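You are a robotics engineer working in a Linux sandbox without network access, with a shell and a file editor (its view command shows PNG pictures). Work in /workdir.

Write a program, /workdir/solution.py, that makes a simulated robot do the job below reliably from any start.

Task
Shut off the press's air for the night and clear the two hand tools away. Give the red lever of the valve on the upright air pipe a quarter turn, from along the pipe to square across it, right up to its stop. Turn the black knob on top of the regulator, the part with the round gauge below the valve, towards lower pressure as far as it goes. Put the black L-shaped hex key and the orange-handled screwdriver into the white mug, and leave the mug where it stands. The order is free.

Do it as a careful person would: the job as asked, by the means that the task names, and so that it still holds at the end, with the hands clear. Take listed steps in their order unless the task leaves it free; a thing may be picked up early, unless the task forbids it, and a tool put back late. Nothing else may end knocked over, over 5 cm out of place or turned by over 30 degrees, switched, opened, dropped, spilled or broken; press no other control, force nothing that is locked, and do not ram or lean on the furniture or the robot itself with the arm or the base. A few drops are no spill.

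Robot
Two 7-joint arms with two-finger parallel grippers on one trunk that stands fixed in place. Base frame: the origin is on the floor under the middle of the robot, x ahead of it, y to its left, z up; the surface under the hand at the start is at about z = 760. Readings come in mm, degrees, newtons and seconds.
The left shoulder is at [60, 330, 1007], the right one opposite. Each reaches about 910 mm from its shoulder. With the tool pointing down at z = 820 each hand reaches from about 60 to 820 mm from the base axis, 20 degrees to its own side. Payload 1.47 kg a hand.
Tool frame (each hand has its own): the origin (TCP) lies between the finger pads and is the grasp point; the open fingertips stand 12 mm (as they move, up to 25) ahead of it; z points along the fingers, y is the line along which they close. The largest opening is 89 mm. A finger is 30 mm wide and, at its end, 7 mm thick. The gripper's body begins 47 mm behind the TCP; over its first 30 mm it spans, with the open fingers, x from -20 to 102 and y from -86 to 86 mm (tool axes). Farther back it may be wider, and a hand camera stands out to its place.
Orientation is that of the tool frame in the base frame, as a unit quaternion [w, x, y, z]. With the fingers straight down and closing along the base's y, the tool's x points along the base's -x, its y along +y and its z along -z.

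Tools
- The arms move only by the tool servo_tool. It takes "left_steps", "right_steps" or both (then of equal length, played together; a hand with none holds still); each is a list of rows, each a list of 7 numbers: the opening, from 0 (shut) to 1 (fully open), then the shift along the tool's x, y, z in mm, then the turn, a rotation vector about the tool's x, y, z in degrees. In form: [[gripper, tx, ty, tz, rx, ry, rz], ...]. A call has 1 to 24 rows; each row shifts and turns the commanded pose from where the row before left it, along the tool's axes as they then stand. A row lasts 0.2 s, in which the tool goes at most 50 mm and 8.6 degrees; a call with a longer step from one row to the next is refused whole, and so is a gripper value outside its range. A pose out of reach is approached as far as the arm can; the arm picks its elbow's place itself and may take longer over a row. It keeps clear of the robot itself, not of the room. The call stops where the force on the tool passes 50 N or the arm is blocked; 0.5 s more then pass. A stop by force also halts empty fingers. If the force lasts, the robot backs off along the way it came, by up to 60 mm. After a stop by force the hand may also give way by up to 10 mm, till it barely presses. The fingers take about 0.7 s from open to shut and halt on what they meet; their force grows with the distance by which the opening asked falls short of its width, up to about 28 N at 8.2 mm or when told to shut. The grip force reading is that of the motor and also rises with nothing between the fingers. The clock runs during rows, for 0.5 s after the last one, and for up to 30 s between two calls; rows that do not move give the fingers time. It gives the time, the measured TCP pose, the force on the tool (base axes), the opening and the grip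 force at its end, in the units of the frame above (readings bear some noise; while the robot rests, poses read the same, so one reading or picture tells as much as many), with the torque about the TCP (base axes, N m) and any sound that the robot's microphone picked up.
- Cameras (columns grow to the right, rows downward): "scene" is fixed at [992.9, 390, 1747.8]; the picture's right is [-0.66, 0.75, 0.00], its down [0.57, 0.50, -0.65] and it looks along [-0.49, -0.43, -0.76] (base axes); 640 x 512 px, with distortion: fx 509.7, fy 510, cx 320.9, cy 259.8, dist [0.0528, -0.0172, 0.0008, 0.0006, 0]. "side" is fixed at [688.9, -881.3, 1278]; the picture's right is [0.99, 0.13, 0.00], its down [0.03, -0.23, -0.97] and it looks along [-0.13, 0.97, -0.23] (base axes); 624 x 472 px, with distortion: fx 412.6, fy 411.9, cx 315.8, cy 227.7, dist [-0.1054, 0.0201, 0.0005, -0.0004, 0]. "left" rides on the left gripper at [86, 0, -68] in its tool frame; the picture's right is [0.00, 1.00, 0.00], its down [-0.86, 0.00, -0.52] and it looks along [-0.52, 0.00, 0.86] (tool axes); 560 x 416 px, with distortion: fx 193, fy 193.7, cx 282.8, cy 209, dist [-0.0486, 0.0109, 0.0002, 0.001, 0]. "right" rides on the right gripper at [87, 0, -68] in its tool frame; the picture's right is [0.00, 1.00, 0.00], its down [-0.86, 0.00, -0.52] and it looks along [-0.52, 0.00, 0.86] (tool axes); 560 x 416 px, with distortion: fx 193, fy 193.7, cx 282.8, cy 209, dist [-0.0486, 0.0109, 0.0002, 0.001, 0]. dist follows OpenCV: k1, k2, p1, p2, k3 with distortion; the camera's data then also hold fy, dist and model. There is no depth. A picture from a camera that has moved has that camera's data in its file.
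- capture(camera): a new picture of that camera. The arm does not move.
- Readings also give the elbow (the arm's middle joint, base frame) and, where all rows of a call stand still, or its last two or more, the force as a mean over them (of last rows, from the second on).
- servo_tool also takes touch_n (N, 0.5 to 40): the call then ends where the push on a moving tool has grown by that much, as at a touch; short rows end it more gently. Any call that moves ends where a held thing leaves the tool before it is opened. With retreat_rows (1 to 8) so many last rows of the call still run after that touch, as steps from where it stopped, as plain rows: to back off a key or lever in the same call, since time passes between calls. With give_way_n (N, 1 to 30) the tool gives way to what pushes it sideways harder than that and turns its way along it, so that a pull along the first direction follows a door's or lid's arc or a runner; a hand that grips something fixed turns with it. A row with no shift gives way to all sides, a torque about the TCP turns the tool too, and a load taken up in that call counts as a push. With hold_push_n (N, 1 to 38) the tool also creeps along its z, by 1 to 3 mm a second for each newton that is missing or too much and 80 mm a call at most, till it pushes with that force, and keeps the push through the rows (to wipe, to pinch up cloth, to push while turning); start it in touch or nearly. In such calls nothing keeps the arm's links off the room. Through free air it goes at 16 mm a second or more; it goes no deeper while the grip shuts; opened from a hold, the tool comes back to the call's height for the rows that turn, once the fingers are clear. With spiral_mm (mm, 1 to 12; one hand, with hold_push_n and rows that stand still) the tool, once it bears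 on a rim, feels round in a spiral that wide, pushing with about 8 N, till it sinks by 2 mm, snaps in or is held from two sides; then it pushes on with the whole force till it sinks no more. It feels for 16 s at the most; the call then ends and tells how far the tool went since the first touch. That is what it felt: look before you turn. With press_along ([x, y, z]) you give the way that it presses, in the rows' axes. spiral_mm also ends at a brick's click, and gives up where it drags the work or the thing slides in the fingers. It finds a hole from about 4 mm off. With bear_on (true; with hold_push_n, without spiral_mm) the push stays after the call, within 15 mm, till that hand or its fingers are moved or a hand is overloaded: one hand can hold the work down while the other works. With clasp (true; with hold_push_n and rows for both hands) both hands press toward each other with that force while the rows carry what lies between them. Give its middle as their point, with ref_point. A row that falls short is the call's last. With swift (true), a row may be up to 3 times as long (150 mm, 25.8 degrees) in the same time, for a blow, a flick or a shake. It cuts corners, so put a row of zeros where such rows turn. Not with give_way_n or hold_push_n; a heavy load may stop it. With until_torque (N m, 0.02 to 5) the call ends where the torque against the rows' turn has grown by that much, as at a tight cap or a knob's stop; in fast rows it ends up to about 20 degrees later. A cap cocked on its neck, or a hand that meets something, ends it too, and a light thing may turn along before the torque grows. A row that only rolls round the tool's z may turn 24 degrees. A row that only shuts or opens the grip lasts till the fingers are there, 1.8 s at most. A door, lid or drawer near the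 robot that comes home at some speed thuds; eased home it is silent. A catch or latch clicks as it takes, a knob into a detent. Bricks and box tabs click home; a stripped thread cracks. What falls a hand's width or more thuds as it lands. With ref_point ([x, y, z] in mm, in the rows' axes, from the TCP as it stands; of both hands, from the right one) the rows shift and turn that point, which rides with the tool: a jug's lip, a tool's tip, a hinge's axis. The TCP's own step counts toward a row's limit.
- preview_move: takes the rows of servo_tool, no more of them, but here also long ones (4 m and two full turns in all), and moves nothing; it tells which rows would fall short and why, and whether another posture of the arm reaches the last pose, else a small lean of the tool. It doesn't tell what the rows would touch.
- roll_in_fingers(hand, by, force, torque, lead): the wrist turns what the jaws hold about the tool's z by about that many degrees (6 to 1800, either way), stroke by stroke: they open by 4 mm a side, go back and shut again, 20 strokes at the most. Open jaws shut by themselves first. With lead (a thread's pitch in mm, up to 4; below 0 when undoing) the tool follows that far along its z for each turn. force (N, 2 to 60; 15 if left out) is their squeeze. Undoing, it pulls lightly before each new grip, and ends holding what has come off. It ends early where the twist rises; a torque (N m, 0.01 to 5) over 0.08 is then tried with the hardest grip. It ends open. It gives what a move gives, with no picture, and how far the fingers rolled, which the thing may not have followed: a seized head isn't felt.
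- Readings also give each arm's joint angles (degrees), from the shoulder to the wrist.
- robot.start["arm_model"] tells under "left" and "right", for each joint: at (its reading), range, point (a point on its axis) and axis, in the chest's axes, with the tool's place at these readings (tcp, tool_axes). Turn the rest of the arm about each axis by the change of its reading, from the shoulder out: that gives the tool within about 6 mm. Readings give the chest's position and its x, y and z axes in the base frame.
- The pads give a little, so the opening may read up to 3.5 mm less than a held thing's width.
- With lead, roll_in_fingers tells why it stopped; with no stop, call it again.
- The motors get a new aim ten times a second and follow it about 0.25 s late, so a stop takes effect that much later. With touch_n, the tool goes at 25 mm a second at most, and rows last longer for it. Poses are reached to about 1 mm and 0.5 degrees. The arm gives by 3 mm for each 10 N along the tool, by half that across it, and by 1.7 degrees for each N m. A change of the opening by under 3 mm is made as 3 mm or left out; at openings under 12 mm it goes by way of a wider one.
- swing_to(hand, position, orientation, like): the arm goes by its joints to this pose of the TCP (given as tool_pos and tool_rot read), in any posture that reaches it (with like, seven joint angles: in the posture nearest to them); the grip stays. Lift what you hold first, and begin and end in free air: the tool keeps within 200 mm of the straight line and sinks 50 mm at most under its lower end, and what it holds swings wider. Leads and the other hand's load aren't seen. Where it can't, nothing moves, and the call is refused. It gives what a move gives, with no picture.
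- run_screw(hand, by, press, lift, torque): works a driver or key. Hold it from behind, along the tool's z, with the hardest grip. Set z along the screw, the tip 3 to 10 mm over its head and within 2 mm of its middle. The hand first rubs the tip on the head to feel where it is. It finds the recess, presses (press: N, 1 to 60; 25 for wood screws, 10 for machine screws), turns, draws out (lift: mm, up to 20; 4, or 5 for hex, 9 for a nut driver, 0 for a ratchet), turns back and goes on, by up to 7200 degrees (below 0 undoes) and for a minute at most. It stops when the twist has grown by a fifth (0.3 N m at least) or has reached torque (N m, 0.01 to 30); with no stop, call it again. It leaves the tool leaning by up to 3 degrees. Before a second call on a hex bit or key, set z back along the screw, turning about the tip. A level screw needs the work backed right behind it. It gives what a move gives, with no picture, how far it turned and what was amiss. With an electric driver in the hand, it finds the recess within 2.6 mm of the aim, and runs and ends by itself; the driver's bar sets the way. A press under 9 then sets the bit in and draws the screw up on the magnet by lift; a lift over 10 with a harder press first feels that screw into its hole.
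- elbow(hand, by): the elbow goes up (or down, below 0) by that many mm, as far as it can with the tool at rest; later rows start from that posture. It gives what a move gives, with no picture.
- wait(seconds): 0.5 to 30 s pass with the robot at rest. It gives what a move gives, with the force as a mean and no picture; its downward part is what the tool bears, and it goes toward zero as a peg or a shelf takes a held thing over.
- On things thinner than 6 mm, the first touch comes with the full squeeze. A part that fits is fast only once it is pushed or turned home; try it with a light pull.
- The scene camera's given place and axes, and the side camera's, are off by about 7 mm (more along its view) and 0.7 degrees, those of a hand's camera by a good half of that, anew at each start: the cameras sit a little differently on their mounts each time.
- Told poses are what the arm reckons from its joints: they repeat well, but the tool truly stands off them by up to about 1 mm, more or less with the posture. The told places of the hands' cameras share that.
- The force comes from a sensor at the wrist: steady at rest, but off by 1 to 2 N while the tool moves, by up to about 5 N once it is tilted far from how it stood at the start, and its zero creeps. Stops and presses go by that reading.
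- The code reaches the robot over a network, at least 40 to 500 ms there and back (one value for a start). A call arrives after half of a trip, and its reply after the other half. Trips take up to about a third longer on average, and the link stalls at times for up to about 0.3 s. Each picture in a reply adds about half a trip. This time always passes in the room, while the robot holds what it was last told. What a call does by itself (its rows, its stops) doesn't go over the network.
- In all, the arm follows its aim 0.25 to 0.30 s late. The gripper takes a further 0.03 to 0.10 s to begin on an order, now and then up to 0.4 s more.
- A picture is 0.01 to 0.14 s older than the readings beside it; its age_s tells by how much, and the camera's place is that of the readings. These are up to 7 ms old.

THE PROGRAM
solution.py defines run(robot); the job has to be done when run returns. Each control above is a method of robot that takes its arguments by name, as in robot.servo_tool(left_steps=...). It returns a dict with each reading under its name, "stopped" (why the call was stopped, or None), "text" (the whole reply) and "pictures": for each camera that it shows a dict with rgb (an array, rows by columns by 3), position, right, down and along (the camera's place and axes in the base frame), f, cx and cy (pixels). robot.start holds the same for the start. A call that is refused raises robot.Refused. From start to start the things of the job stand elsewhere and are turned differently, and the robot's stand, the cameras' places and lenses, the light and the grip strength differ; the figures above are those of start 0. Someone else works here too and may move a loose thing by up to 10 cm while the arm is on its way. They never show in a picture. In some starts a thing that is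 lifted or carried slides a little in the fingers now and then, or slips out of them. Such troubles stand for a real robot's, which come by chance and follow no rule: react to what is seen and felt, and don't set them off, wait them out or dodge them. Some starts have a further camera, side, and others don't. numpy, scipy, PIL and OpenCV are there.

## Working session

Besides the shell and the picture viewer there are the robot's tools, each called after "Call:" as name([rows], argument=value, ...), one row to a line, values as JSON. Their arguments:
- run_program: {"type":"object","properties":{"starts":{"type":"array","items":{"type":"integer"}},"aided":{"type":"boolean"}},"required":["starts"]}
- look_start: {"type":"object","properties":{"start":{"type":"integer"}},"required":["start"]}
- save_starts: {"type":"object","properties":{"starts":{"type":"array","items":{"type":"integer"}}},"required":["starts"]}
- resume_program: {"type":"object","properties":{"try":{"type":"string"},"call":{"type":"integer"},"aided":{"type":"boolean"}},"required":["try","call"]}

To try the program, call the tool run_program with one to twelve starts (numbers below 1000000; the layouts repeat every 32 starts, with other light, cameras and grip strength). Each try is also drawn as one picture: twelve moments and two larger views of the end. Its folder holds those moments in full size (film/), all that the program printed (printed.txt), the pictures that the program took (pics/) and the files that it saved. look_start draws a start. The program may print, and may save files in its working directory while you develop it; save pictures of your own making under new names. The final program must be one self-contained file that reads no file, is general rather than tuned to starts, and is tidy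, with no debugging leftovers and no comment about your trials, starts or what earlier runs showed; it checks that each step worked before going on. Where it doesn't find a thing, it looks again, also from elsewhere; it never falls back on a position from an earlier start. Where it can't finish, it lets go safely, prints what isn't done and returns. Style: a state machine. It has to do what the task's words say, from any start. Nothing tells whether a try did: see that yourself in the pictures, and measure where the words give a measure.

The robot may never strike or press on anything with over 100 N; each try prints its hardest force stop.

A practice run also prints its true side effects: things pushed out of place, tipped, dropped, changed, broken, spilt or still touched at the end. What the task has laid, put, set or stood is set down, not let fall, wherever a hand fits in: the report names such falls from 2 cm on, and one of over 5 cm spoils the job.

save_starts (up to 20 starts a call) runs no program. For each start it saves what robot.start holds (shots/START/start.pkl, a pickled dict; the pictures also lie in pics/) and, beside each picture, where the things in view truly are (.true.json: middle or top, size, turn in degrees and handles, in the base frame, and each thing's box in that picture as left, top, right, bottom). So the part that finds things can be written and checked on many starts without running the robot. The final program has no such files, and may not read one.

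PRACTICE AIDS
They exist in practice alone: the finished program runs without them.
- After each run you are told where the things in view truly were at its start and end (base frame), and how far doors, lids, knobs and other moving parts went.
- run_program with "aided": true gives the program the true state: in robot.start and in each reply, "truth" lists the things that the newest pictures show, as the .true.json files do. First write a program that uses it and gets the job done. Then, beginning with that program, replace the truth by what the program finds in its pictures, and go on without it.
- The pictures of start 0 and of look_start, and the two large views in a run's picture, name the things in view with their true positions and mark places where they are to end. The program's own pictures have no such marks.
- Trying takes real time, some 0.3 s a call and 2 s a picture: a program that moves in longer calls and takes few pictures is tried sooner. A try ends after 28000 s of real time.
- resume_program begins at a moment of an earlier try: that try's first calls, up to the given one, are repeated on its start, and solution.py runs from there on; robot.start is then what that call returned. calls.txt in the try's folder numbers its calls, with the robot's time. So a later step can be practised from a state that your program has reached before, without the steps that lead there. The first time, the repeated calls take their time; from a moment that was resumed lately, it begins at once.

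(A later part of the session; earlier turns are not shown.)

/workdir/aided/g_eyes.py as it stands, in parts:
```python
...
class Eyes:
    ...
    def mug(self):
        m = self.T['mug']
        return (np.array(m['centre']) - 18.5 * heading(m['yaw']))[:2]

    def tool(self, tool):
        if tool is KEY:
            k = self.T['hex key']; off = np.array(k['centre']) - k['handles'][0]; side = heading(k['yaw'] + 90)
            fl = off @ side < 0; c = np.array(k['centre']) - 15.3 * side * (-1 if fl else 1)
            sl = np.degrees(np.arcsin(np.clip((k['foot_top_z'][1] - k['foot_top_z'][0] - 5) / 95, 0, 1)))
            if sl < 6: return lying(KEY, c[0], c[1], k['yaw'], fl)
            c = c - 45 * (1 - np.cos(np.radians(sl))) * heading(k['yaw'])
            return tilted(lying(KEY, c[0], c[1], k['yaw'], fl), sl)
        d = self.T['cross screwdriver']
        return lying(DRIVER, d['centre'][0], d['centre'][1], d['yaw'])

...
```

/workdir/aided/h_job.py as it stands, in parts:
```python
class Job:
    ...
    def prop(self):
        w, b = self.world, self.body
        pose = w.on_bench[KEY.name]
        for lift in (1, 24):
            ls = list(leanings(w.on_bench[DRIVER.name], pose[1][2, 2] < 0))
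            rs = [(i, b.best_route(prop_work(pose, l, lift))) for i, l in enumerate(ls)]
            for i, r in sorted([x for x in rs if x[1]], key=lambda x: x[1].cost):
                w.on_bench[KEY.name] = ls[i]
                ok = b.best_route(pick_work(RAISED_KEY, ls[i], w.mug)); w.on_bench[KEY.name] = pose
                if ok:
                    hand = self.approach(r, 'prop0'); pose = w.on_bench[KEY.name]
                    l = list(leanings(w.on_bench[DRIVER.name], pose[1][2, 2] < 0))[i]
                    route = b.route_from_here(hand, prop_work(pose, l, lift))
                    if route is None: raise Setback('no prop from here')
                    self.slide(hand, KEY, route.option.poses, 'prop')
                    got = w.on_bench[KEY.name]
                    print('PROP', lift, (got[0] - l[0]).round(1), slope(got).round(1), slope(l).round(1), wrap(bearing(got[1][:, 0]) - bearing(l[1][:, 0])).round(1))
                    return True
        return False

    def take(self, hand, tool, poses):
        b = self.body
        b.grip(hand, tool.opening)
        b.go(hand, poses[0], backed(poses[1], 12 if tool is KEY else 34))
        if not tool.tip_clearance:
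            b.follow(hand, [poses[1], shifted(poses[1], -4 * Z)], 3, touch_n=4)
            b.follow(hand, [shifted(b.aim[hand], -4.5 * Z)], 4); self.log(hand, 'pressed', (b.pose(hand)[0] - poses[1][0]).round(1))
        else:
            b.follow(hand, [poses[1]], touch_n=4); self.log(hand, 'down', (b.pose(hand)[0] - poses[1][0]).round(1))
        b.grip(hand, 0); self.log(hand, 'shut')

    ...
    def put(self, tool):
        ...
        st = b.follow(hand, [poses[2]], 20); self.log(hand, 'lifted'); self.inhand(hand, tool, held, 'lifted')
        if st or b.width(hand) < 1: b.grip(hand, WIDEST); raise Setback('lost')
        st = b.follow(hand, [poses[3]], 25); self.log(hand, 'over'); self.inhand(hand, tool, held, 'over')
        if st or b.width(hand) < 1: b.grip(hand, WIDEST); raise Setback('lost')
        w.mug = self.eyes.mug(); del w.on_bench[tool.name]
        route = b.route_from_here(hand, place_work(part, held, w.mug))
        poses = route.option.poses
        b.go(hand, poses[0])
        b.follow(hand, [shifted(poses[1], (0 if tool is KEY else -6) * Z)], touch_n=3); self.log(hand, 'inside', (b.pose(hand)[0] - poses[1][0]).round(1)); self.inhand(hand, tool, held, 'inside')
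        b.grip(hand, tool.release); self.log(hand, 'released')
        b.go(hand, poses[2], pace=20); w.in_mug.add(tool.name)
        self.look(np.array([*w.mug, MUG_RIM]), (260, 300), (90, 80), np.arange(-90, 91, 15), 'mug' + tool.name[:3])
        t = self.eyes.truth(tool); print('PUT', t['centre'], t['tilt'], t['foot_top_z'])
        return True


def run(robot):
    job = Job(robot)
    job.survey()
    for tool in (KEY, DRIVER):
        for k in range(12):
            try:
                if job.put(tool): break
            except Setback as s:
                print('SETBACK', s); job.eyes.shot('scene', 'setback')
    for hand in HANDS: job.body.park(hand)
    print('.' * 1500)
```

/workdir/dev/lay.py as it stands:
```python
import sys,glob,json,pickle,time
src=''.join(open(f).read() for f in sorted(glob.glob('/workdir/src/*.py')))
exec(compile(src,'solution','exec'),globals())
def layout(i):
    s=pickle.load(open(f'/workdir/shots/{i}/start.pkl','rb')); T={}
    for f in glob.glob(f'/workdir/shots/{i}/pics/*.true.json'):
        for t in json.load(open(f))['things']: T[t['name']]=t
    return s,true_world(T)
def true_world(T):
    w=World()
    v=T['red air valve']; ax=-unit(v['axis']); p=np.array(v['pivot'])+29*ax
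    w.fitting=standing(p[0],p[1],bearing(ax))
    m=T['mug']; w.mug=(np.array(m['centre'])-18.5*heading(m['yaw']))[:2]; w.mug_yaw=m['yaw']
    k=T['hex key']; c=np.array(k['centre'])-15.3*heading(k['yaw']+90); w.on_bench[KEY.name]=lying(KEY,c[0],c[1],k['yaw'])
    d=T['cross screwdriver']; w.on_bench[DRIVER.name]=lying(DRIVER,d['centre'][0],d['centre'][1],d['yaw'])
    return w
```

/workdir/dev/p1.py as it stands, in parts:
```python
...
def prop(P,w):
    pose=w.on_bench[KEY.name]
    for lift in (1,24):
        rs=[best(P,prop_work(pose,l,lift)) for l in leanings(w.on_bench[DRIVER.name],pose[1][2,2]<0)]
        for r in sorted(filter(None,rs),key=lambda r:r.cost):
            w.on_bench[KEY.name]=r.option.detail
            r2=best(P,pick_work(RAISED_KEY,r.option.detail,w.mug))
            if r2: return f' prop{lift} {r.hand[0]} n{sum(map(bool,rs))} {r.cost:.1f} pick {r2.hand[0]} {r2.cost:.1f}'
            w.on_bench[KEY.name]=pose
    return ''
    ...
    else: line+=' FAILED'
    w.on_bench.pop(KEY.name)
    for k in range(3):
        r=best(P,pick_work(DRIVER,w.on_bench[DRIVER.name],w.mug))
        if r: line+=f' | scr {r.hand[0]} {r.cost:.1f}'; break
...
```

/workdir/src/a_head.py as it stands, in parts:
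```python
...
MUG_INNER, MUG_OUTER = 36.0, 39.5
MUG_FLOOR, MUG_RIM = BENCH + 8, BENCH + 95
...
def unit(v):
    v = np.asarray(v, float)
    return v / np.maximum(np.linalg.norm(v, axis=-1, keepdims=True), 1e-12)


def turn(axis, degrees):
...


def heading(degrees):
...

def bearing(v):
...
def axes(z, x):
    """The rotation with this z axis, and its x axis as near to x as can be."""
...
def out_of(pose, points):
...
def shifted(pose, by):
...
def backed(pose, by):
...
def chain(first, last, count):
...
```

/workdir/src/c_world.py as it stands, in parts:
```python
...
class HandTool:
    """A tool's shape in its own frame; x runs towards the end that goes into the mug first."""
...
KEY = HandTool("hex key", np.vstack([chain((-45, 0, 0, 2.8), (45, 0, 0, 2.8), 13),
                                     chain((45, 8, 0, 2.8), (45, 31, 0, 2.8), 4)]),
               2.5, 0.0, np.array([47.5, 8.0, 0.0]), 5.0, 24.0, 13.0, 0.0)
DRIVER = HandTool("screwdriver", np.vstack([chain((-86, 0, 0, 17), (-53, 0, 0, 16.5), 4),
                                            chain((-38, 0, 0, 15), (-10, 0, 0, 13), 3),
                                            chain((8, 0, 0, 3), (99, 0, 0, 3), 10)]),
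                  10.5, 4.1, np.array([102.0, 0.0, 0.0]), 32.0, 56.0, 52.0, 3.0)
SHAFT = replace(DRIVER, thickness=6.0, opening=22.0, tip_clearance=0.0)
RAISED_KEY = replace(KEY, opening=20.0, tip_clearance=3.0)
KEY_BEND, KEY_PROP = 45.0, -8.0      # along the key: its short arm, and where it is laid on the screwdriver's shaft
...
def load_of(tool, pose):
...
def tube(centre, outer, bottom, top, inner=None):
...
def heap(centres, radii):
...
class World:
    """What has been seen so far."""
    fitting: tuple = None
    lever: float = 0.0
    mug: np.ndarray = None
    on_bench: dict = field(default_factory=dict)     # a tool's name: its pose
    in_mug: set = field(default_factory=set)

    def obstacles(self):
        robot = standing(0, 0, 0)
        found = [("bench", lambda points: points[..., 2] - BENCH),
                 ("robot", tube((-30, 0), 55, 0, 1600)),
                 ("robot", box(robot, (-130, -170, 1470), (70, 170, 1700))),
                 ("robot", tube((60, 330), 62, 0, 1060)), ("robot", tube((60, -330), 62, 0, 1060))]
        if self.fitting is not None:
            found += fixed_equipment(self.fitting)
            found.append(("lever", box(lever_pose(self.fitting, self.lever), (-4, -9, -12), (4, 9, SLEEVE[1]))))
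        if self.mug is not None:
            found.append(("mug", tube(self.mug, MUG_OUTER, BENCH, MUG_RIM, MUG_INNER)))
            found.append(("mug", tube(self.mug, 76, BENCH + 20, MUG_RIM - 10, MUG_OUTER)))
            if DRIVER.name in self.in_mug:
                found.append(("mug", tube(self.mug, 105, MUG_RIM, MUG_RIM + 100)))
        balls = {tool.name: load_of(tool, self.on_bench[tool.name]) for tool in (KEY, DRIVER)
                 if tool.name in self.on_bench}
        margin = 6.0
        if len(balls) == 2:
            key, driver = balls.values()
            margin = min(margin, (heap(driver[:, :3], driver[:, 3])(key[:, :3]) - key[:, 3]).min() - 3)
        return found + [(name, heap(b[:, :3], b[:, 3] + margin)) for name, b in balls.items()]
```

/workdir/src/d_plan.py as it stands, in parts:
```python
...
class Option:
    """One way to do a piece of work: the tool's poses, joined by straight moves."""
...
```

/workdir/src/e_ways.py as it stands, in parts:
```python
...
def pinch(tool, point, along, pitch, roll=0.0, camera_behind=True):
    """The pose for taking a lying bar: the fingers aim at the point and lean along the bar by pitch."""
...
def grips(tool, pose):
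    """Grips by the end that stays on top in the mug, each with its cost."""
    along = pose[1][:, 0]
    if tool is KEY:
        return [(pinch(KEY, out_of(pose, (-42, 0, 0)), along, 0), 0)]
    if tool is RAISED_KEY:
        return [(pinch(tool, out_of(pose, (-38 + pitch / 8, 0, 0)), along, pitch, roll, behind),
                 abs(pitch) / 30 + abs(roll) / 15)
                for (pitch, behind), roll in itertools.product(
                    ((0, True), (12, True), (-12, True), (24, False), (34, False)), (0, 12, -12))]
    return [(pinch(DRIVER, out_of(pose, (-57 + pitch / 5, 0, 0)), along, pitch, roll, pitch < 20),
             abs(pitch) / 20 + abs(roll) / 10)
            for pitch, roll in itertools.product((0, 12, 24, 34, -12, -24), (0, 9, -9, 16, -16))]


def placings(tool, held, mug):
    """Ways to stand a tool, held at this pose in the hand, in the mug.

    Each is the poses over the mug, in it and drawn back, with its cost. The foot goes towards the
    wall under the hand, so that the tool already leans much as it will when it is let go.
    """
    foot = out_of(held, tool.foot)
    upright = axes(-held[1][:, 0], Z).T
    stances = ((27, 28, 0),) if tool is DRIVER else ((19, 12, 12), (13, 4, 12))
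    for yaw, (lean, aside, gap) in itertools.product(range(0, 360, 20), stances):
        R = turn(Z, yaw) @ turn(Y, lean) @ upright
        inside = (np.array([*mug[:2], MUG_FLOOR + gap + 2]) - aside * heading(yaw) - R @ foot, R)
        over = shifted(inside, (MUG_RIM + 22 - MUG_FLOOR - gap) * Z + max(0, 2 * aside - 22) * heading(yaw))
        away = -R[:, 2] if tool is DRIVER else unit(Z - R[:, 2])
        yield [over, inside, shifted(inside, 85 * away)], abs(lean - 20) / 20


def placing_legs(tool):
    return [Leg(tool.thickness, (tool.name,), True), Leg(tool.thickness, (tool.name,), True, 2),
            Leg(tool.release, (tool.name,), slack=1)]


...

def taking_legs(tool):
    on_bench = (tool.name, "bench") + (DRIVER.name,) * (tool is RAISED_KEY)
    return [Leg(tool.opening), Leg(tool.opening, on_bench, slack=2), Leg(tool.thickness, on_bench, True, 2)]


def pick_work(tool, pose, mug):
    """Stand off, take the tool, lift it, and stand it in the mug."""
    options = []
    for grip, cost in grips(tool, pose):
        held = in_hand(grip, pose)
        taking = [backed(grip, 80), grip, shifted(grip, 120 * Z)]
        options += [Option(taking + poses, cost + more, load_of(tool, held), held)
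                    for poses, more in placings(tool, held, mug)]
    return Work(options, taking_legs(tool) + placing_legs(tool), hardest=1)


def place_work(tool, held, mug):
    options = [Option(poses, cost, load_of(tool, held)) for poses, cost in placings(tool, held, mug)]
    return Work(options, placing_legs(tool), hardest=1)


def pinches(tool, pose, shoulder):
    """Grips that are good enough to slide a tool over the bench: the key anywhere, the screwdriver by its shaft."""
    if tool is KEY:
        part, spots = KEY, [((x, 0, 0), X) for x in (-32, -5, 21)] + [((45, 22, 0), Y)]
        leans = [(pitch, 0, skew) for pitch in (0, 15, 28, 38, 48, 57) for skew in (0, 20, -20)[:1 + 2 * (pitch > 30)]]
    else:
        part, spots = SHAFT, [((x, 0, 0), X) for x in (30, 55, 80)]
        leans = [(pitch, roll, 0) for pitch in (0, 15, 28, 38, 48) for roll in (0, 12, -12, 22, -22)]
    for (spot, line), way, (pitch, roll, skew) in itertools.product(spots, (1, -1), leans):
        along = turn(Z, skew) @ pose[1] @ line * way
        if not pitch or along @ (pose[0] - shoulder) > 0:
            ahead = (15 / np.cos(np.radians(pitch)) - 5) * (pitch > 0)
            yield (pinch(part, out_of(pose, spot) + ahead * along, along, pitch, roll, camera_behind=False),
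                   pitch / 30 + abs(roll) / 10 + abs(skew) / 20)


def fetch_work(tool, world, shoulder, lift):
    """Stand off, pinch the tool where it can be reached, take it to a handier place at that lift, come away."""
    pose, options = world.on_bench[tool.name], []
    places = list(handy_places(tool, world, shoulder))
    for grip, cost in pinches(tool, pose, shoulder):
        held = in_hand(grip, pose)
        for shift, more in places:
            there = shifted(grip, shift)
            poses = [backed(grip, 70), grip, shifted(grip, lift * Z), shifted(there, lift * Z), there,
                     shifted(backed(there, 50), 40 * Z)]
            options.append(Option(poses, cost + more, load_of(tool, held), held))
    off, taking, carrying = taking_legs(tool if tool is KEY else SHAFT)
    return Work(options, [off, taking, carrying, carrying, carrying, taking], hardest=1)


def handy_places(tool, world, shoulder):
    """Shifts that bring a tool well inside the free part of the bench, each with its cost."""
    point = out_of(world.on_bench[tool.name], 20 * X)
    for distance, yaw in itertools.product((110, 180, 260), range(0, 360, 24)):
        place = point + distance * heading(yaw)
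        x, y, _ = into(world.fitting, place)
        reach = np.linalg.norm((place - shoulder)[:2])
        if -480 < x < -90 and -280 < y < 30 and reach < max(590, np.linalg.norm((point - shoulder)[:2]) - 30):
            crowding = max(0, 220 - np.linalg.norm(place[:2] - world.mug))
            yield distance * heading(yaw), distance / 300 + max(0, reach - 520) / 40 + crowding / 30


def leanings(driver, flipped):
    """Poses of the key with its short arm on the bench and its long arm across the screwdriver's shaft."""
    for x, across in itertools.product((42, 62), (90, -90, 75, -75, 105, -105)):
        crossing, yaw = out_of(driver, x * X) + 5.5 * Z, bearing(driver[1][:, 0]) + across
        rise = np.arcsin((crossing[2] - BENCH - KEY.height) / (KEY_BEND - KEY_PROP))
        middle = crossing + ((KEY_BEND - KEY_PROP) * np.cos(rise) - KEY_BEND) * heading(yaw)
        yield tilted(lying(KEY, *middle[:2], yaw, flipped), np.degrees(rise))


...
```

View /workdir/runs/018_start21/film.png

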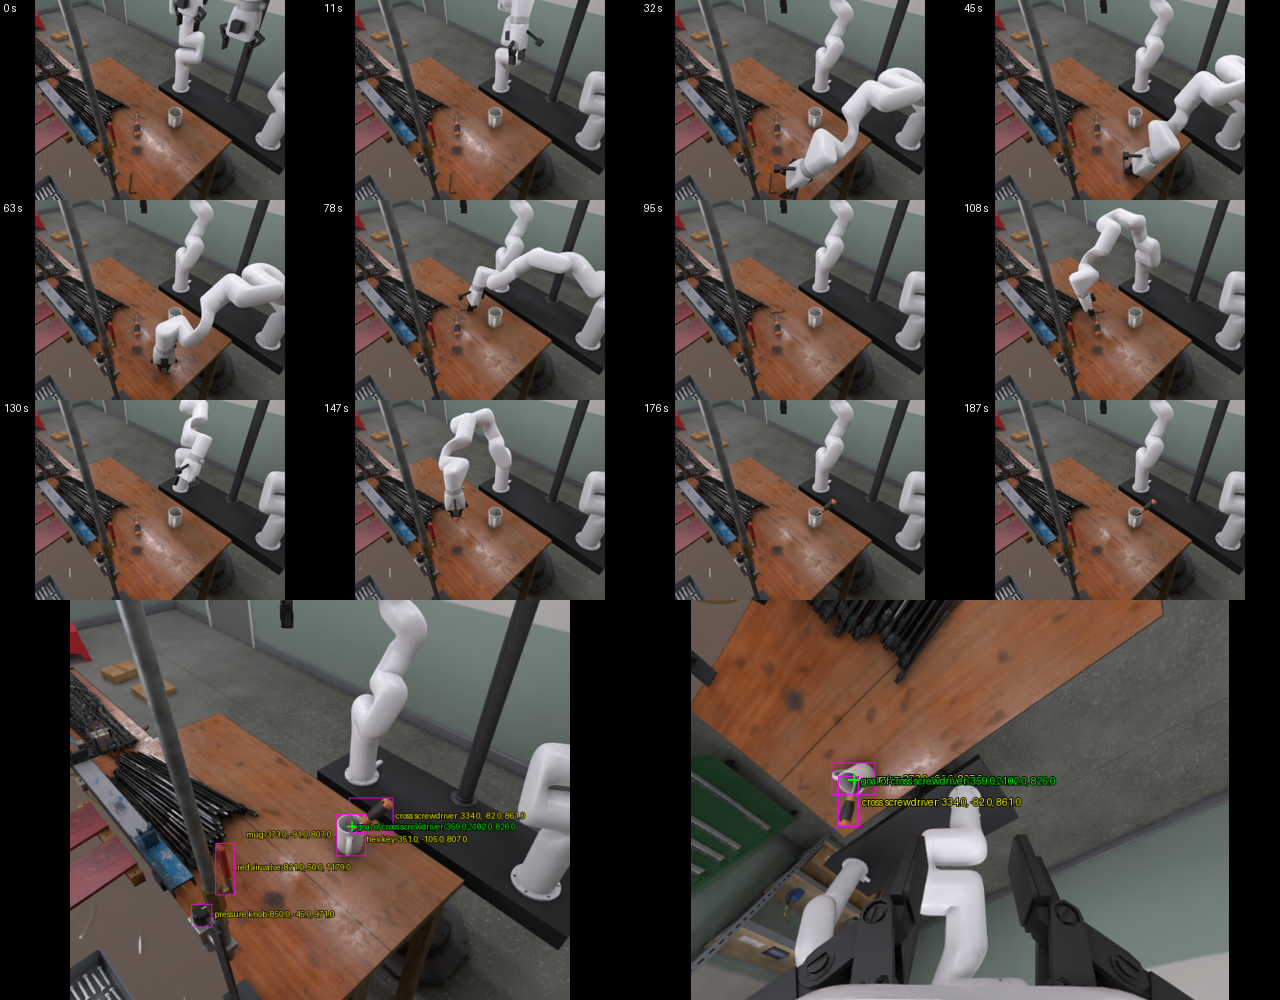

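View /workdir/start0/pics/000_scene.png

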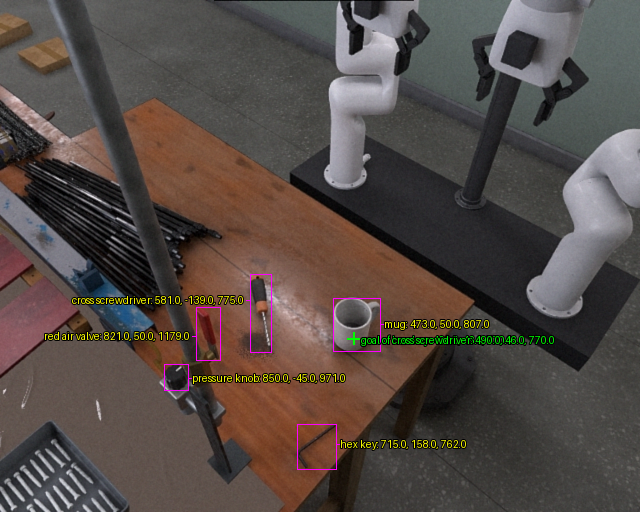

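```bash
cd /workdir && mkdir -p old && cp -r src old/src_tipfirst && cp -r aided old/aided_tipfirst && python - <<'E'
import re
def sub(f,a,b):
    s=open(f).read(); assert a in s,(f,a); open(f,'w').write(s.replace(a,b))
sub('src/c_world.py','''DRIVER = HandTool("screwdriver", np.vstack([chain((-86, 0, 0, 17), (-53, 0, 0, 16.5), 4),
                                            chain((-38, 0, 0, 15), (-10, 0, 0, 13), 3),
                                            chain((8, 0, 0, 3), (99, 0, 0, 3), 10)]),
                  10.5, 4.1, np.array([102.0, 0.0, 0.0]), 32.0, 56.0, 52.0, 3.0)
SHAFT = replace(DRIVER, thickness=6.0, opening=22.0, tip_clearance=0.0)
''','''DRIVER = HandTool("screwdriver", np.vstack([chain((86, 0, 0, 17), (53, 0, 0, 16.5), 4),
                                            chain((38, 0, 0, 15), (10, 0, 0, 13), 3),
                                            chain((-8, 0, 0, 3), (-99, 0, 0, 3), 10)]),
                  10.5, -4.1, np.array([102.0, 0.0, 0.0]), 6.0, 24.0, 24.0, 0.0)
''')
sub('src/c_world.py','''    in_mug: set = field(default_factory=set)
''','''    in_mug: dict = field(default_factory=dict)       # a tool's name: where its foot and its top are from the mug's axis
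''')
sub('src/c_world.py','tube(self.mug, 105, MUG_RIM, MUG_RIM + 100)','tube(self.mug, 85, MUG_RIM, MUG_RIM + 115)')
sub('src/e_ways.py','''    return [(pinch(DRIVER, out_of(pose, (-57 + pitch / 5, 0, 0)), along, pitch, roll, pitch < 20),
             abs(pitch) / 20 + abs(roll) / 10)
            for pitch, roll in itertools.product((0, 12, 24, 34, -12, -24), (0, 9, -9, 16, -16))]
''','''    return [(pinch(DRIVER, out_of(pose, (-30 + pitch / 8, 0, 0)), along, pitch, roll, behind),
             abs(pitch) / 20 + abs(roll) / 10)
            for (pitch, behind), roll in itertools.product(
                ((0, True), (12, True), (-12, True), (14, False), (26, False)), (0, 10, -10))]
''')
s=open('src/e_ways.py').read()
a=s.index('def placings'); b=s.index('def placing_legs')
s=s[:a]+'''def stances(tool, world):
    """Ways for a tool to stand in the mug: its yaw and lean, its foot's place and a cost.

    The key leans on the far wall and leaves the near half free; the handle goes down where there is most room.
    """
    floor = np.array([*world.mug, MUG_FLOOR])
    spots = np.array([(x, y, 0) for x in range(-18, 19, 2) for y in range(-18, 19, 2)])
    heights = chain((0, 0, 4), (0, 0, MUG_RIM - MUG_FLOOR), 8)
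    for yaw, lean in itertools.product(range(0, 360, 20), (13, 19) if tool is KEY else (3, 9, 15)):
        if tool is KEY:
            yield yaw, lean, floor + (17 - lean) * heading(yaw) + 14 * Z, abs(lean - 13) / 12
            continue
        axis = spots[:, None] + heights + heights[:, 2:] * np.tan(np.radians(lean)) * heading(yaw)
        room = MUG_INNER - np.linalg.norm(axis[..., :2], axis=2).max(1)
        for foot, top in world.in_mug.values():
            room = np.minimum(room, heap(chain(foot, top, 20), 2.5)(axis).min(1) + 2)
        yield yaw, lean, floor + spots[room.argmax()] + 2 * Z, max(0, 27 - room.max()) / 3


def placings(tool, held, stands):
    """The poses over the mug, in it and drawn back for a tool held at this pose in the hand, with their cost."""
    foot = out_of(held, tool.foot)
    upright = axes(-held[1][:, 0], Z).T
    for yaw, lean, spot, cost in stands:
        tip = turn(Z, yaw) @ turn(Y, lean)
        R = tip @ upright
        inside = (spot - R @ foot, R)
        way_in, way_out = (Z, unit(Z - R[:, 2])) if tool is KEY else (tip[:, 2], -R[:, 2])
        yield [shifted(inside, (MUG_RIM + 24 - spot[2]) * way_in), inside, shifted(inside, 85 * way_out)], cost


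'''+s[b:]
open('src/e_ways.py','w').write(s)
sub('src/e_ways.py','''def pick_work(tool, pose, mug):
    """Stand off, take the tool, lift it, and stand it in the mug."""
    options = []
''','''def pick_work(tool, pose, world):
    """Stand off, take the tool, lift it, and stand it in the mug."""
    options, stands = [], list(stances(tool, world))
''')
sub('src/e_ways.py','for poses, more in placings(tool, held, mug)]','for poses, more in placings(tool, held, stands)]')
sub('src/e_ways.py','''def place_work(tool, held, mug):
    options = [Option(poses, cost, load_of(tool, held)) for poses, cost in placings(tool, held, mug)]''','''def place_work(tool, held, world):
    options = [Option(poses, cost, load_of(tool, held)) for poses, cost in placings(tool, held, stances(tool, world))]''')
sub('src/e_ways.py','''        part, spots = KEY, [((x, 0, 0), X) for x in (-32, -5, 21)]''','''        spots = [((x, 0, 0), X) for x in (-32, -5, 21)]''')
sub('src/e_ways.py','''        part, spots = SHAFT, [((x, 0, 0), X) for x in (30, 55, 80)]''','''        spots = [((x, 0, 0), X) for x in (-30, -55, -80)]''')
sub('src/e_ways.py','yield (pinch(part, out_of','yield (pinch(tool, out_of')
sub('src/e_ways.py','taking_legs(tool if tool is KEY else SHAFT)','taking_legs(tool)')
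sub('src/e_ways.py','point = out_of(world.on_bench[tool.name], 20 * X)','point = out_of(world.on_bench[tool.name], (20 if tool is KEY else -20) * X)')
sub('src/e_ways.py','itertools.product((42, 62), (90','itertools.product((-42, -62), (90')
s=open('src/e_ways.py').read()
s=s.replace('(13, 19) if tool is KEY','(13, 19) if tool.name == KEY.name').replace('''        if tool is KEY:
            yield yaw''','''        if tool.name == KEY.name:
            yield yaw''').replace('(Z, unit(Z - R[:, 2])) if tool is KEY else (tip[:, 2], -R[:, 2])','(tip[:, 2], -R[:, 2]) if tool is DRIVER else (Z, unit(Z - R[:, 2]))')
open('src/e_ways.py','w').write(s)
sub('dev/lay.py',"d['centre'][1],d['yaw'])","d['centre'][1],d['yaw']+180)")
sub('dev/p1.py','r.option.detail,w.mug))','r.option.detail,w))')
sub('dev/p1.py',"if r2: return","if r2: w.kin=r2.option.poses[4][1][:,2]\n            if r2: return")
sub('dev/p1.py',"    w.on_bench.pop(KEY.name)\n","    w.on_bench.pop(KEY.name); h=heading(bearing(w.kin)); w.in_mug[KEY.name]=(4*h,33*h+88*Z)\n")
sub('dev/p1.py','w.on_bench[DRIVER.name],w.mug))','w.on_bench[DRIVER.name],w))')
sub('aided/g_eyes.py',"d['centre'][1], d['yaw'])","d['centre'][1], d['yaw'] + 180)")
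s=open('aided/h_job.py').read()
s=s.replace('tool if tool is KEY else SHAFT','tool').replace(', w.mug))',', w))').replace("backed(poses[1], 12 if tool is KEY else 34)","backed(poses[1], 12 if tool is KEY else 20)")
s=s.replace("shifted(poses[1], (0 if tool is KEY else -6) * Z)","shifted(poses[1], (0 if tool is KEY else -6) * Z)")
s=s.replace("w.in_mug.add(tool.name)","h = heading(bearing(poses[1][1][:, 2])); w.in_mug[tool.name] = (4 * h, 33 * h + 88 * Z)")
s=s.replace("print('PUT', t['centre'], t['tilt'], t['foot_top_z'])","print('PUT', t['centre'], t['tilt'], t['foot_top_z'], 'off', (np.array(t['centre'][:2]) - w.mug).round(), 'h', h.round(2), 'mug moved', (self.eyes.mug() - w.mug).round(1))")
s=s.replace("print('.' * 1500)","print(' ' * 3000)")
open('aided/h_job.py','w').write(s)
E
export OMP_NUM_THREADS=1; (python dev/p1.py 0 $(seq 0 2 31) > /tmp/a.txt 2>&1 &  python dev/p1.py 0 $(seq 1 2 31) > /tmp/b.txt 2>&1; wait); cat /tmp/a.txt /tmp/b.txt | sort -n
```

```text
                                                ^^^^^
    w.on_bench.pop(KEY.name); h=heading(bearing(w.kin)); w.in_mug[KEY.name]=(4*h,33*h+88*Z)
  File "/workdir/dev/p1.py", line 41, in <module>
 0 prop24 l n1 6.6 pick r 4.0 | scr r 5.6 6s
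AttributeError: 'World' object has no attribute 'kin'
Traceback (most recent call last):
10 prop1 l n6 2.4 pick l 3.4 | scr l 5.1 5s
11 fetch1 scr l [806.  12.]->[596. 165.] prop1 l n2 5.9 pick l 3.7 | scr l 5.7 6s
12 fetch1 hex l [750.  51.]->[540. 204.] prop1 l n6 2.7 pick r 4.3 | scr r 5.5 9s
13 prop1 l n6 4.1 pick l 3.4 | scr r 5.1 6s
14 prop1 r n6 4.0 pick l 4.2 | scr l 5.9 6s
15 fetch1 hex l [766.  58.]->[512. 112.] prop1 l n6 2.3 pick l 3.6 | scr r 4.8 7s
16 fetch1 scr l [496. 209.]->[485. 100.] fetch1 scr l [485. 100.]->[558. 181.] fetch1 hex r [687. -65.]->[432. -11.] prop1 r n6 3.5 pick l 4.2 | scr l 5.4 12s
17 fetch1 hex l [891. 148.]->[715. 110.] prop24 l n12 2.1 pick l 3.9 | scr l 5.8 5s
18 fetch1 hex r [ 776. -180.]->[ 521. -126.] prop1 r n4 2.1 pick l 3.6 | scr r 5.5 7s
19 prop1 l n6 3.3 pick l 3.9 | scr l 5.7 5s
20 fetch1 scr l [471. -99.]->[505.   6.] fetch1 scr l [505.   6.]->[579.  87.] prop1 l n3 4.6 pick l 4.2 | scr l 5.6 18s
21 fetch1 hex r [778.  21.]->[ 568. -132.] prop1 l n3 4.1 pick r 3.9 | scr r 5.6 6s
22 fetch1 scr r [ 721. -166.]->[ 632. -231.] prop1 r n6 3.1 pick r 5.0 | scr r 5.5 23s
23 prop1 l n5 3.5 pick r 5.7 fetch1 scr r [748. -88.]->[ 572. -125.] | scr l 5.9 11s
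24 prop1 l n3 2.8 pick l 4.9 | scr l 7.8 3s
25 fetch1 scr r [ 816. -189.]->[ 562. -243.] prop1 r n1 3.1 pick r 4.1 | scr r 5.7 6s
26 fetch1 scr l [799.   7.]->[589. 160.] prop1 l n6 3.5 pick l 4.4 | scr l 6.1 6s
27 prop1 l n4 4.0 pick r 3.9 | scr l 5.5 6s
29 prop1 l n6 1.9 pick r 4.2 | scr l 7.2 9s
31 prop1 r n6 1.8 pick r 5.1 | scr r 5.8 10s
```

```bash
cd /workdir && export OMP_NUM_THREADS=1; sed -i 's/line=f.{i:2d}.;/line=f"{i:2d}"; w.kin=X;/' dev/p1.py; python dev/p1.py 0 28 30; cat src/[a-f]*.py aided/*.py > solution.py
```

```text
28 fetch1 hex l [794.  77.]->[583. 229.] fetch1 hex l [583. 229.]->[476. 207.] fetch1 hex l [476. 207.]->[586. 207.] fetch1 hex l [586. 207.]->[478. 229.] fetch1 hex l [478. 229.]->[588. 229.] FAILED STUCK STUCK STUCK 179s
30 fetch1 hex l [788.  47.]->[534. 101.] prop1 l n6 2.4 pick l 3.5 | scr r 4.8 7s
```

Call:
run_program(starts=[2,10,18,25,26,27,21,24], aided=true)

```text
start 2: the program ran to its end; ended at 255 s after 141 calls; force stops 0; side effects: none; picture: runs/019_start2/film.png
truly, at the start (base frame, mm): red air valve middle [871.0, 200.0, 1179.0], turned to 0.0 degrees (shut 90.0, open 0.0); pressure knob middle [900.0, 105.0, 971.0], turned to 200.0 degrees (shut 0.0, open 320.0); hex key middle [808.0, 79.0, 762.0], turned -82.0 degrees; mug middle [353.0, 142.0, 807.0], turned -61.0 degrees; cross screwdriver middle [669.0, 43.0, 775.0], turned 17.0 degrees
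truly, at the end (base frame, mm): red air valve middle [871.0, 200.0, 1179.0], turned to 0.0 degrees (shut 90.0, open 0.0); pressure knob middle [900.0, 105.0, 971.0], turned to 200.0 degrees (shut 0.0, open 320.0); hex key middle [325.0, 147.0, 813.0], turned 8.0 degrees; mug middle [353.0, 142.0, 807.0], turned -61.0 degrees; cross screwdriver middle [354.0, 169.0, 868.0], turned 151.0 degrees
truly, parts that move: red air valve turns from 90 (shut) to 0 (open) degrees: 0 at the start, 0 to 0 on the way, 0 at the end; pressure knob turns from 0 (shut) to 320 (open) degrees: 200 at the start, 200 to 200 on the way, 200 at the end; gauge needle turns from 0 (shut) to 270 (open) degrees: 135 at the start, 135 to 135 on the way, 135 at the end

start 10: the program ran to its end; ended at 181 s after 92 calls; force stops 0; side effects: none; picture: runs/019_start10/film.png
truly, at the start (base frame, mm): red air valve middle [757.0, 474.0, 1179.0], turned to 0.0 degrees (shut 90.0, open 0.0); pressure knob middle [845.0, 428.0, 971.0], turned to 200.0 degrees (shut 0.0, open 320.0); hex key middle [647.0, 149.0, 762.0], turned 115.0 degrees; mug middle [316.0, 147.0, 807.0], turned -103.0 degrees; cross screwdriver middle [470.0, 186.0, 775.0], turned -53.0 degrees
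truly, at the end (base frame, mm): red air valve middle [757.0, 474.0, 1179.0], turned to 0.0 degrees (shut 90.0, open 0.0); pressure knob middle [845.0, 428.0, 971.0], turned to 200.0 degrees (shut 0.0, open 320.0); hex key middle [309.0, 157.0, 815.0], turned 41.0 degrees; mug middle [316.0, 147.0, 807.0], turned -103.0 degrees; cross screwdriver middle [299.0, 155.0, 863.0], turned -138.0 degrees
truly, parts that move: red air valve turns from 90 (shut) to 0 (open) degrees: 0 at the start, 0 to 0 on the way, 0 at the end; pressure knob turns from 0 (shut) to 320 (open) degrees: 200 at the start, 200 to 200 on the way, 200 at the end; gauge needle turns from 0 (shut) to 270 (open) degrees: 135 at the start, 135 to 135 on the way, 135 at the end

start 18: the program ran to its end; ended at 180 s after 99 calls; force stops 0; side effects: screwdriver was dropped, not set down; picture: runs/019_start18/film.png
truly, at the start (base frame, mm): red air valve middle [871.0, 100.0, 1179.0], turned to 0.0 degrees (shut 90.0, open 0.0); pressure knob middle [900.0, 5.0, 971.0], turned to 200.0 degrees (shut 0.0, open 320.0); hex key middle [768.0, -167.0, 762.0], turned 30.0 degrees; mug middle [323.0, 70.0, 807.0], turned 37.0 degrees; cross screwdriver middle [421.0, -137.0, 775.0], turned 29.0 degrees
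truly, at the end (base frame, mm): red air valve middle [871.0, 100.0, 1179.0], turned to 0.0 degrees (shut 90.0, open 0.0); pressure knob middle [900.0, 5.0, 971.0], turned to 200.0 degrees (shut 0.0, open 320.0); hex key middle [292.0, 70.0, 814.0], turned -13.0 degrees; mug middle [323.0, 70.0, 807.0], turned 37.0 degrees; cross screwdriver middle [478.0, 9.0, 768.0], turned -18.0 degrees
truly, parts that move: red air valve turns from 90 (shut) to 0 (open) degrees: 0 at the start, 0 to 0 on the way, 0 at the end; pressure knob turns from 0 (shut) to 320 (open) degrees: 200 at the start, 200 to 200 on the way, 200 at the end; gauge needle turns from 0 (shut) to 270 (open) degrees: 135 at the start, 135 to 135 on the way, 135 at the end

start 25: the program ran to its end; ended at 302 s after 190 calls; force stops 0; side effects: none; picture: runs/019_start25/film.png
truly, at the start (base frame, mm): red air valve middle [871.0, 0.0, 1179.0], turned to 0.0 degrees (shut 90.0, open 0.0); pressure knob middle [900.0, -95.0, 971.0], turned to 200.0 degrees (shut 0.0, open 320.0); hex key middle [621.0, -80.0, 762.0], turned 109.0 degrees; mug middle [348.0, -75.0, 807.0], turned -32.0 degrees; cross screwdriver middle [816.0, -189.0, 775.0], turned 53.0 degrees
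truly, at the end (base frame, mm): red air valve middle [871.0, 0.0, 1179.0], turned to 0.0 degrees (shut 90.0, open 0.0); pressure knob middle [900.0, -95.0, 971.0], turned to 200.0 degrees (shut 0.0, open 320.0); hex key middle [575.0, -218.0, 762.0], turned 156.0 degrees; mug middle [348.0, -75.0, 807.0], turned -32.0 degrees; cross screwdriver middle [311.0, -54.0, 861.0], turned 153.0 degrees
truly, parts that move: red air valve turns from 90 (shut) to 0 (open) degrees: 0 at the start, 0 to 0 on the way, 0 at the end; pressure knob turns from 0 (shut) to 320 (open) degrees: 200 at the start, 200 to 200 on the way, 200 at the end; gauge needle turns from 0 (shut) to 270 (open) degrees: 135 at the start, 135 to 135 on the way, 135 at the end

start 26: the program ran to its end; ended at 151 s after 89 calls; force stops 0; side effects: none; picture: runs/019_start26/film.png
truly, at the start (base frame, mm): red air valve middle [871.0, 200.0, 1179.0], turned to 0.0 degrees (shut 90.0, open 0.0); pressure knob middle [900.0, 105.0, 971.0], turned to 200.0 degrees (shut 0.0, open 320.0); hex key middle [608.0, -5.0, 762.0], turned 43.0 degrees; mug middle [400.0, 90.0, 807.0], turned -114.0 degrees; cross screwdriver middle [799.0, 7.0, 775.0], turned -36.0 degrees
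truly, at the end (base frame, mm): red air valve middle [871.0, 200.0, 1179.0], turned to 0.0 degrees (shut 90.0, open 0.0); pressure knob middle [900.0, 105.0, 971.0], turned to 200.0 degrees (shut 0.0, open 320.0); hex key middle [399.0, 106.0, 811.0], turned 56.0 degrees; mug middle [400.0, 90.0, 807.0], turned -114.0 degrees; cross screwdriver middle [411.0, 128.0, 865.0], turned 73.0 degrees
truly, parts that move: red air valve turns from 90 (shut) to 0 (open) degrees: 0 at the start, 0 to 0 on the way, 0 at the end; pressure knob turns from 0 (shut) to 320 (open) degrees: 200 at the start, 200 to 200 on the way, 200 at the end; gauge needle turns from 0 (shut) to 270 (open) degrees: 135 at the start, 135 to 135 on the way, 135 at the end

start 27: the program ran to its end; ended at 162 s after 95 calls; force stops 1, the hardest at 50 N; side effects: none; picture: runs/019_start27/film.png
truly, at the start (base frame, mm): red air valve middle [821.0, 0.0, 1179.0], turned to 0.0 degrees (shut 90.0, open 0.0); pressure knob middle [850.0, -95.0, 971.0], turned to 200.0 degrees (shut 0.0, open 320.0); hex key middle [413.0, -81.0, 762.0], turned -19.0 degrees; mug middle [396.0, 100.0, 807.0], turned 24.0 degrees; cross screwdriver middle [330.0, -255.0, 775.0], turned 54.0 degrees
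truly, at the end (base frame, mm): red air valve middle [821.0, 0.0, 1179.0], turned to 0.0 degrees (shut 90.0, open 0.0); pressure knob middle [850.0, -95.0, 971.0], turned to 200.0 degrees (shut 0.0, open 320.0); hex key middle [397.0, 101.0, 814.0], turned -150.0 degrees; mug middle [396.0, 100.0, 807.0], turned 24.0 degrees; cross screwdriver middle [371.0, 117.0, 859.0], turned 96.0 degrees
truly, parts that move: red air valve turns from 90 (shut) to 0 (open) degrees: 0 at the start, 0 to 0 on the way, 0 at the end; pressure knob turns from 0 (shut) to 320 (open) degrees: 200 at the start, 200 to 200 on the way, 200 at the end; gauge needle turns from 0 (shut) to 270 (open) degrees: 135 at the start, 135 to 135 on the way, 135 at the end

start 21: the program ran to its end; ended at 248 s after 122 calls; force stops 0; side effects: none; picture: runs/019_start21/film.png
truly, at the start (base frame, mm): red air valve middle [821.0, 50.0, 1179.0], turned to 0.0 degrees (shut 90.0, open 0.0); pressure knob middle [850.0, -45.0, 971.0], turned to 200.0 degrees (shut 0.0, open 320.0); hex key middle [767.0, 31.0, 762.0], turned 48.0 degrees; mug middle [373.0, -91.0, 807.0], turned 40.0 degrees; cross screwdriver middle [531.0, -249.0, 775.0], turned -126.0 degrees
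truly, at the end (base frame, mm): red air valve middle [821.0, 50.0, 1179.0], turned to 0.0 degrees (shut 90.0, open 0.0); pressure knob middle [850.0, -45.0, 971.0], turned to 200.0 degrees (shut 0.0, open 320.0); hex key middle [353.0, -81.0, 814.0], turned -118.0 degrees; mug middle [373.0, -91.0, 807.0], turned 40.0 degrees; cross screwdriver middle [349.0, -81.0, 864.0], turned 113.0 degrees
truly, parts that move: red air valve turns from 90 (shut) to 0 (open) degrees: 0 at the start, 0 to 0 on the way, 0 at the end; pressure knob turns from 0 (shut) to 320 (open) degrees: 200 at the start, 200 to 200 on the way, 200 at the end; gauge needle turns from 0 (shut) to 270 (open) degrees: 135 at the start, 135 to 135 on the way, 135 at the end

start 24: the program ran to its end; ended at 130 s after 80 calls; force stops 0; side effects: none; picture: runs/019_start24/film.png
truly, at the start (base frame, mm): red air valve middle [821.0, 100.0, 1179.0], turned to 0.0 degrees (shut 90.0, open 0.0); pressure knob middle [850.0, 5.0, 971.0], turned to 200.0 degrees (shut 0.0, open 320.0); hex key middle [546.0, 135.0, 762.0], turned 9.0 degrees; mug middle [369.0, 149.0, 807.0], turned 79.0 degrees; cross screwdriver middle [698.0, 129.0, 775.0], turned -39.0 degrees
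truly, at the end (base frame, mm): red air valve middle [821.0, 100.0, 1179.0], turned to 0.0 degrees (shut 90.0, open 0.0); pressure knob middle [850.0, 5.0, 971.0], turned to 200.0 degrees (shut 0.0, open 320.0); hex key middle [378.0, 147.0, 813.0], turned -96.0 degrees; mug middle [369.0, 149.0, 807.0], turned 79.0 degrees; cross screwdriver middle [356.0, 115.0, 868.0], turned -100.0 degrees
truly, parts that move: red air valve turns from 90 (shut) to 0 (open) degrees: 0 at the start, 0 to 0 on the way, 0 at the end; pressure knob turns from 0 (shut) to 320 (open) degrees: 200 at the start, 200 to 200 on the way, 200 at the end; gauge needle turns from 0 (shut) to 270 (open) degrees: 135 at the start, 135 to 135 on the way, 135 at the end
```

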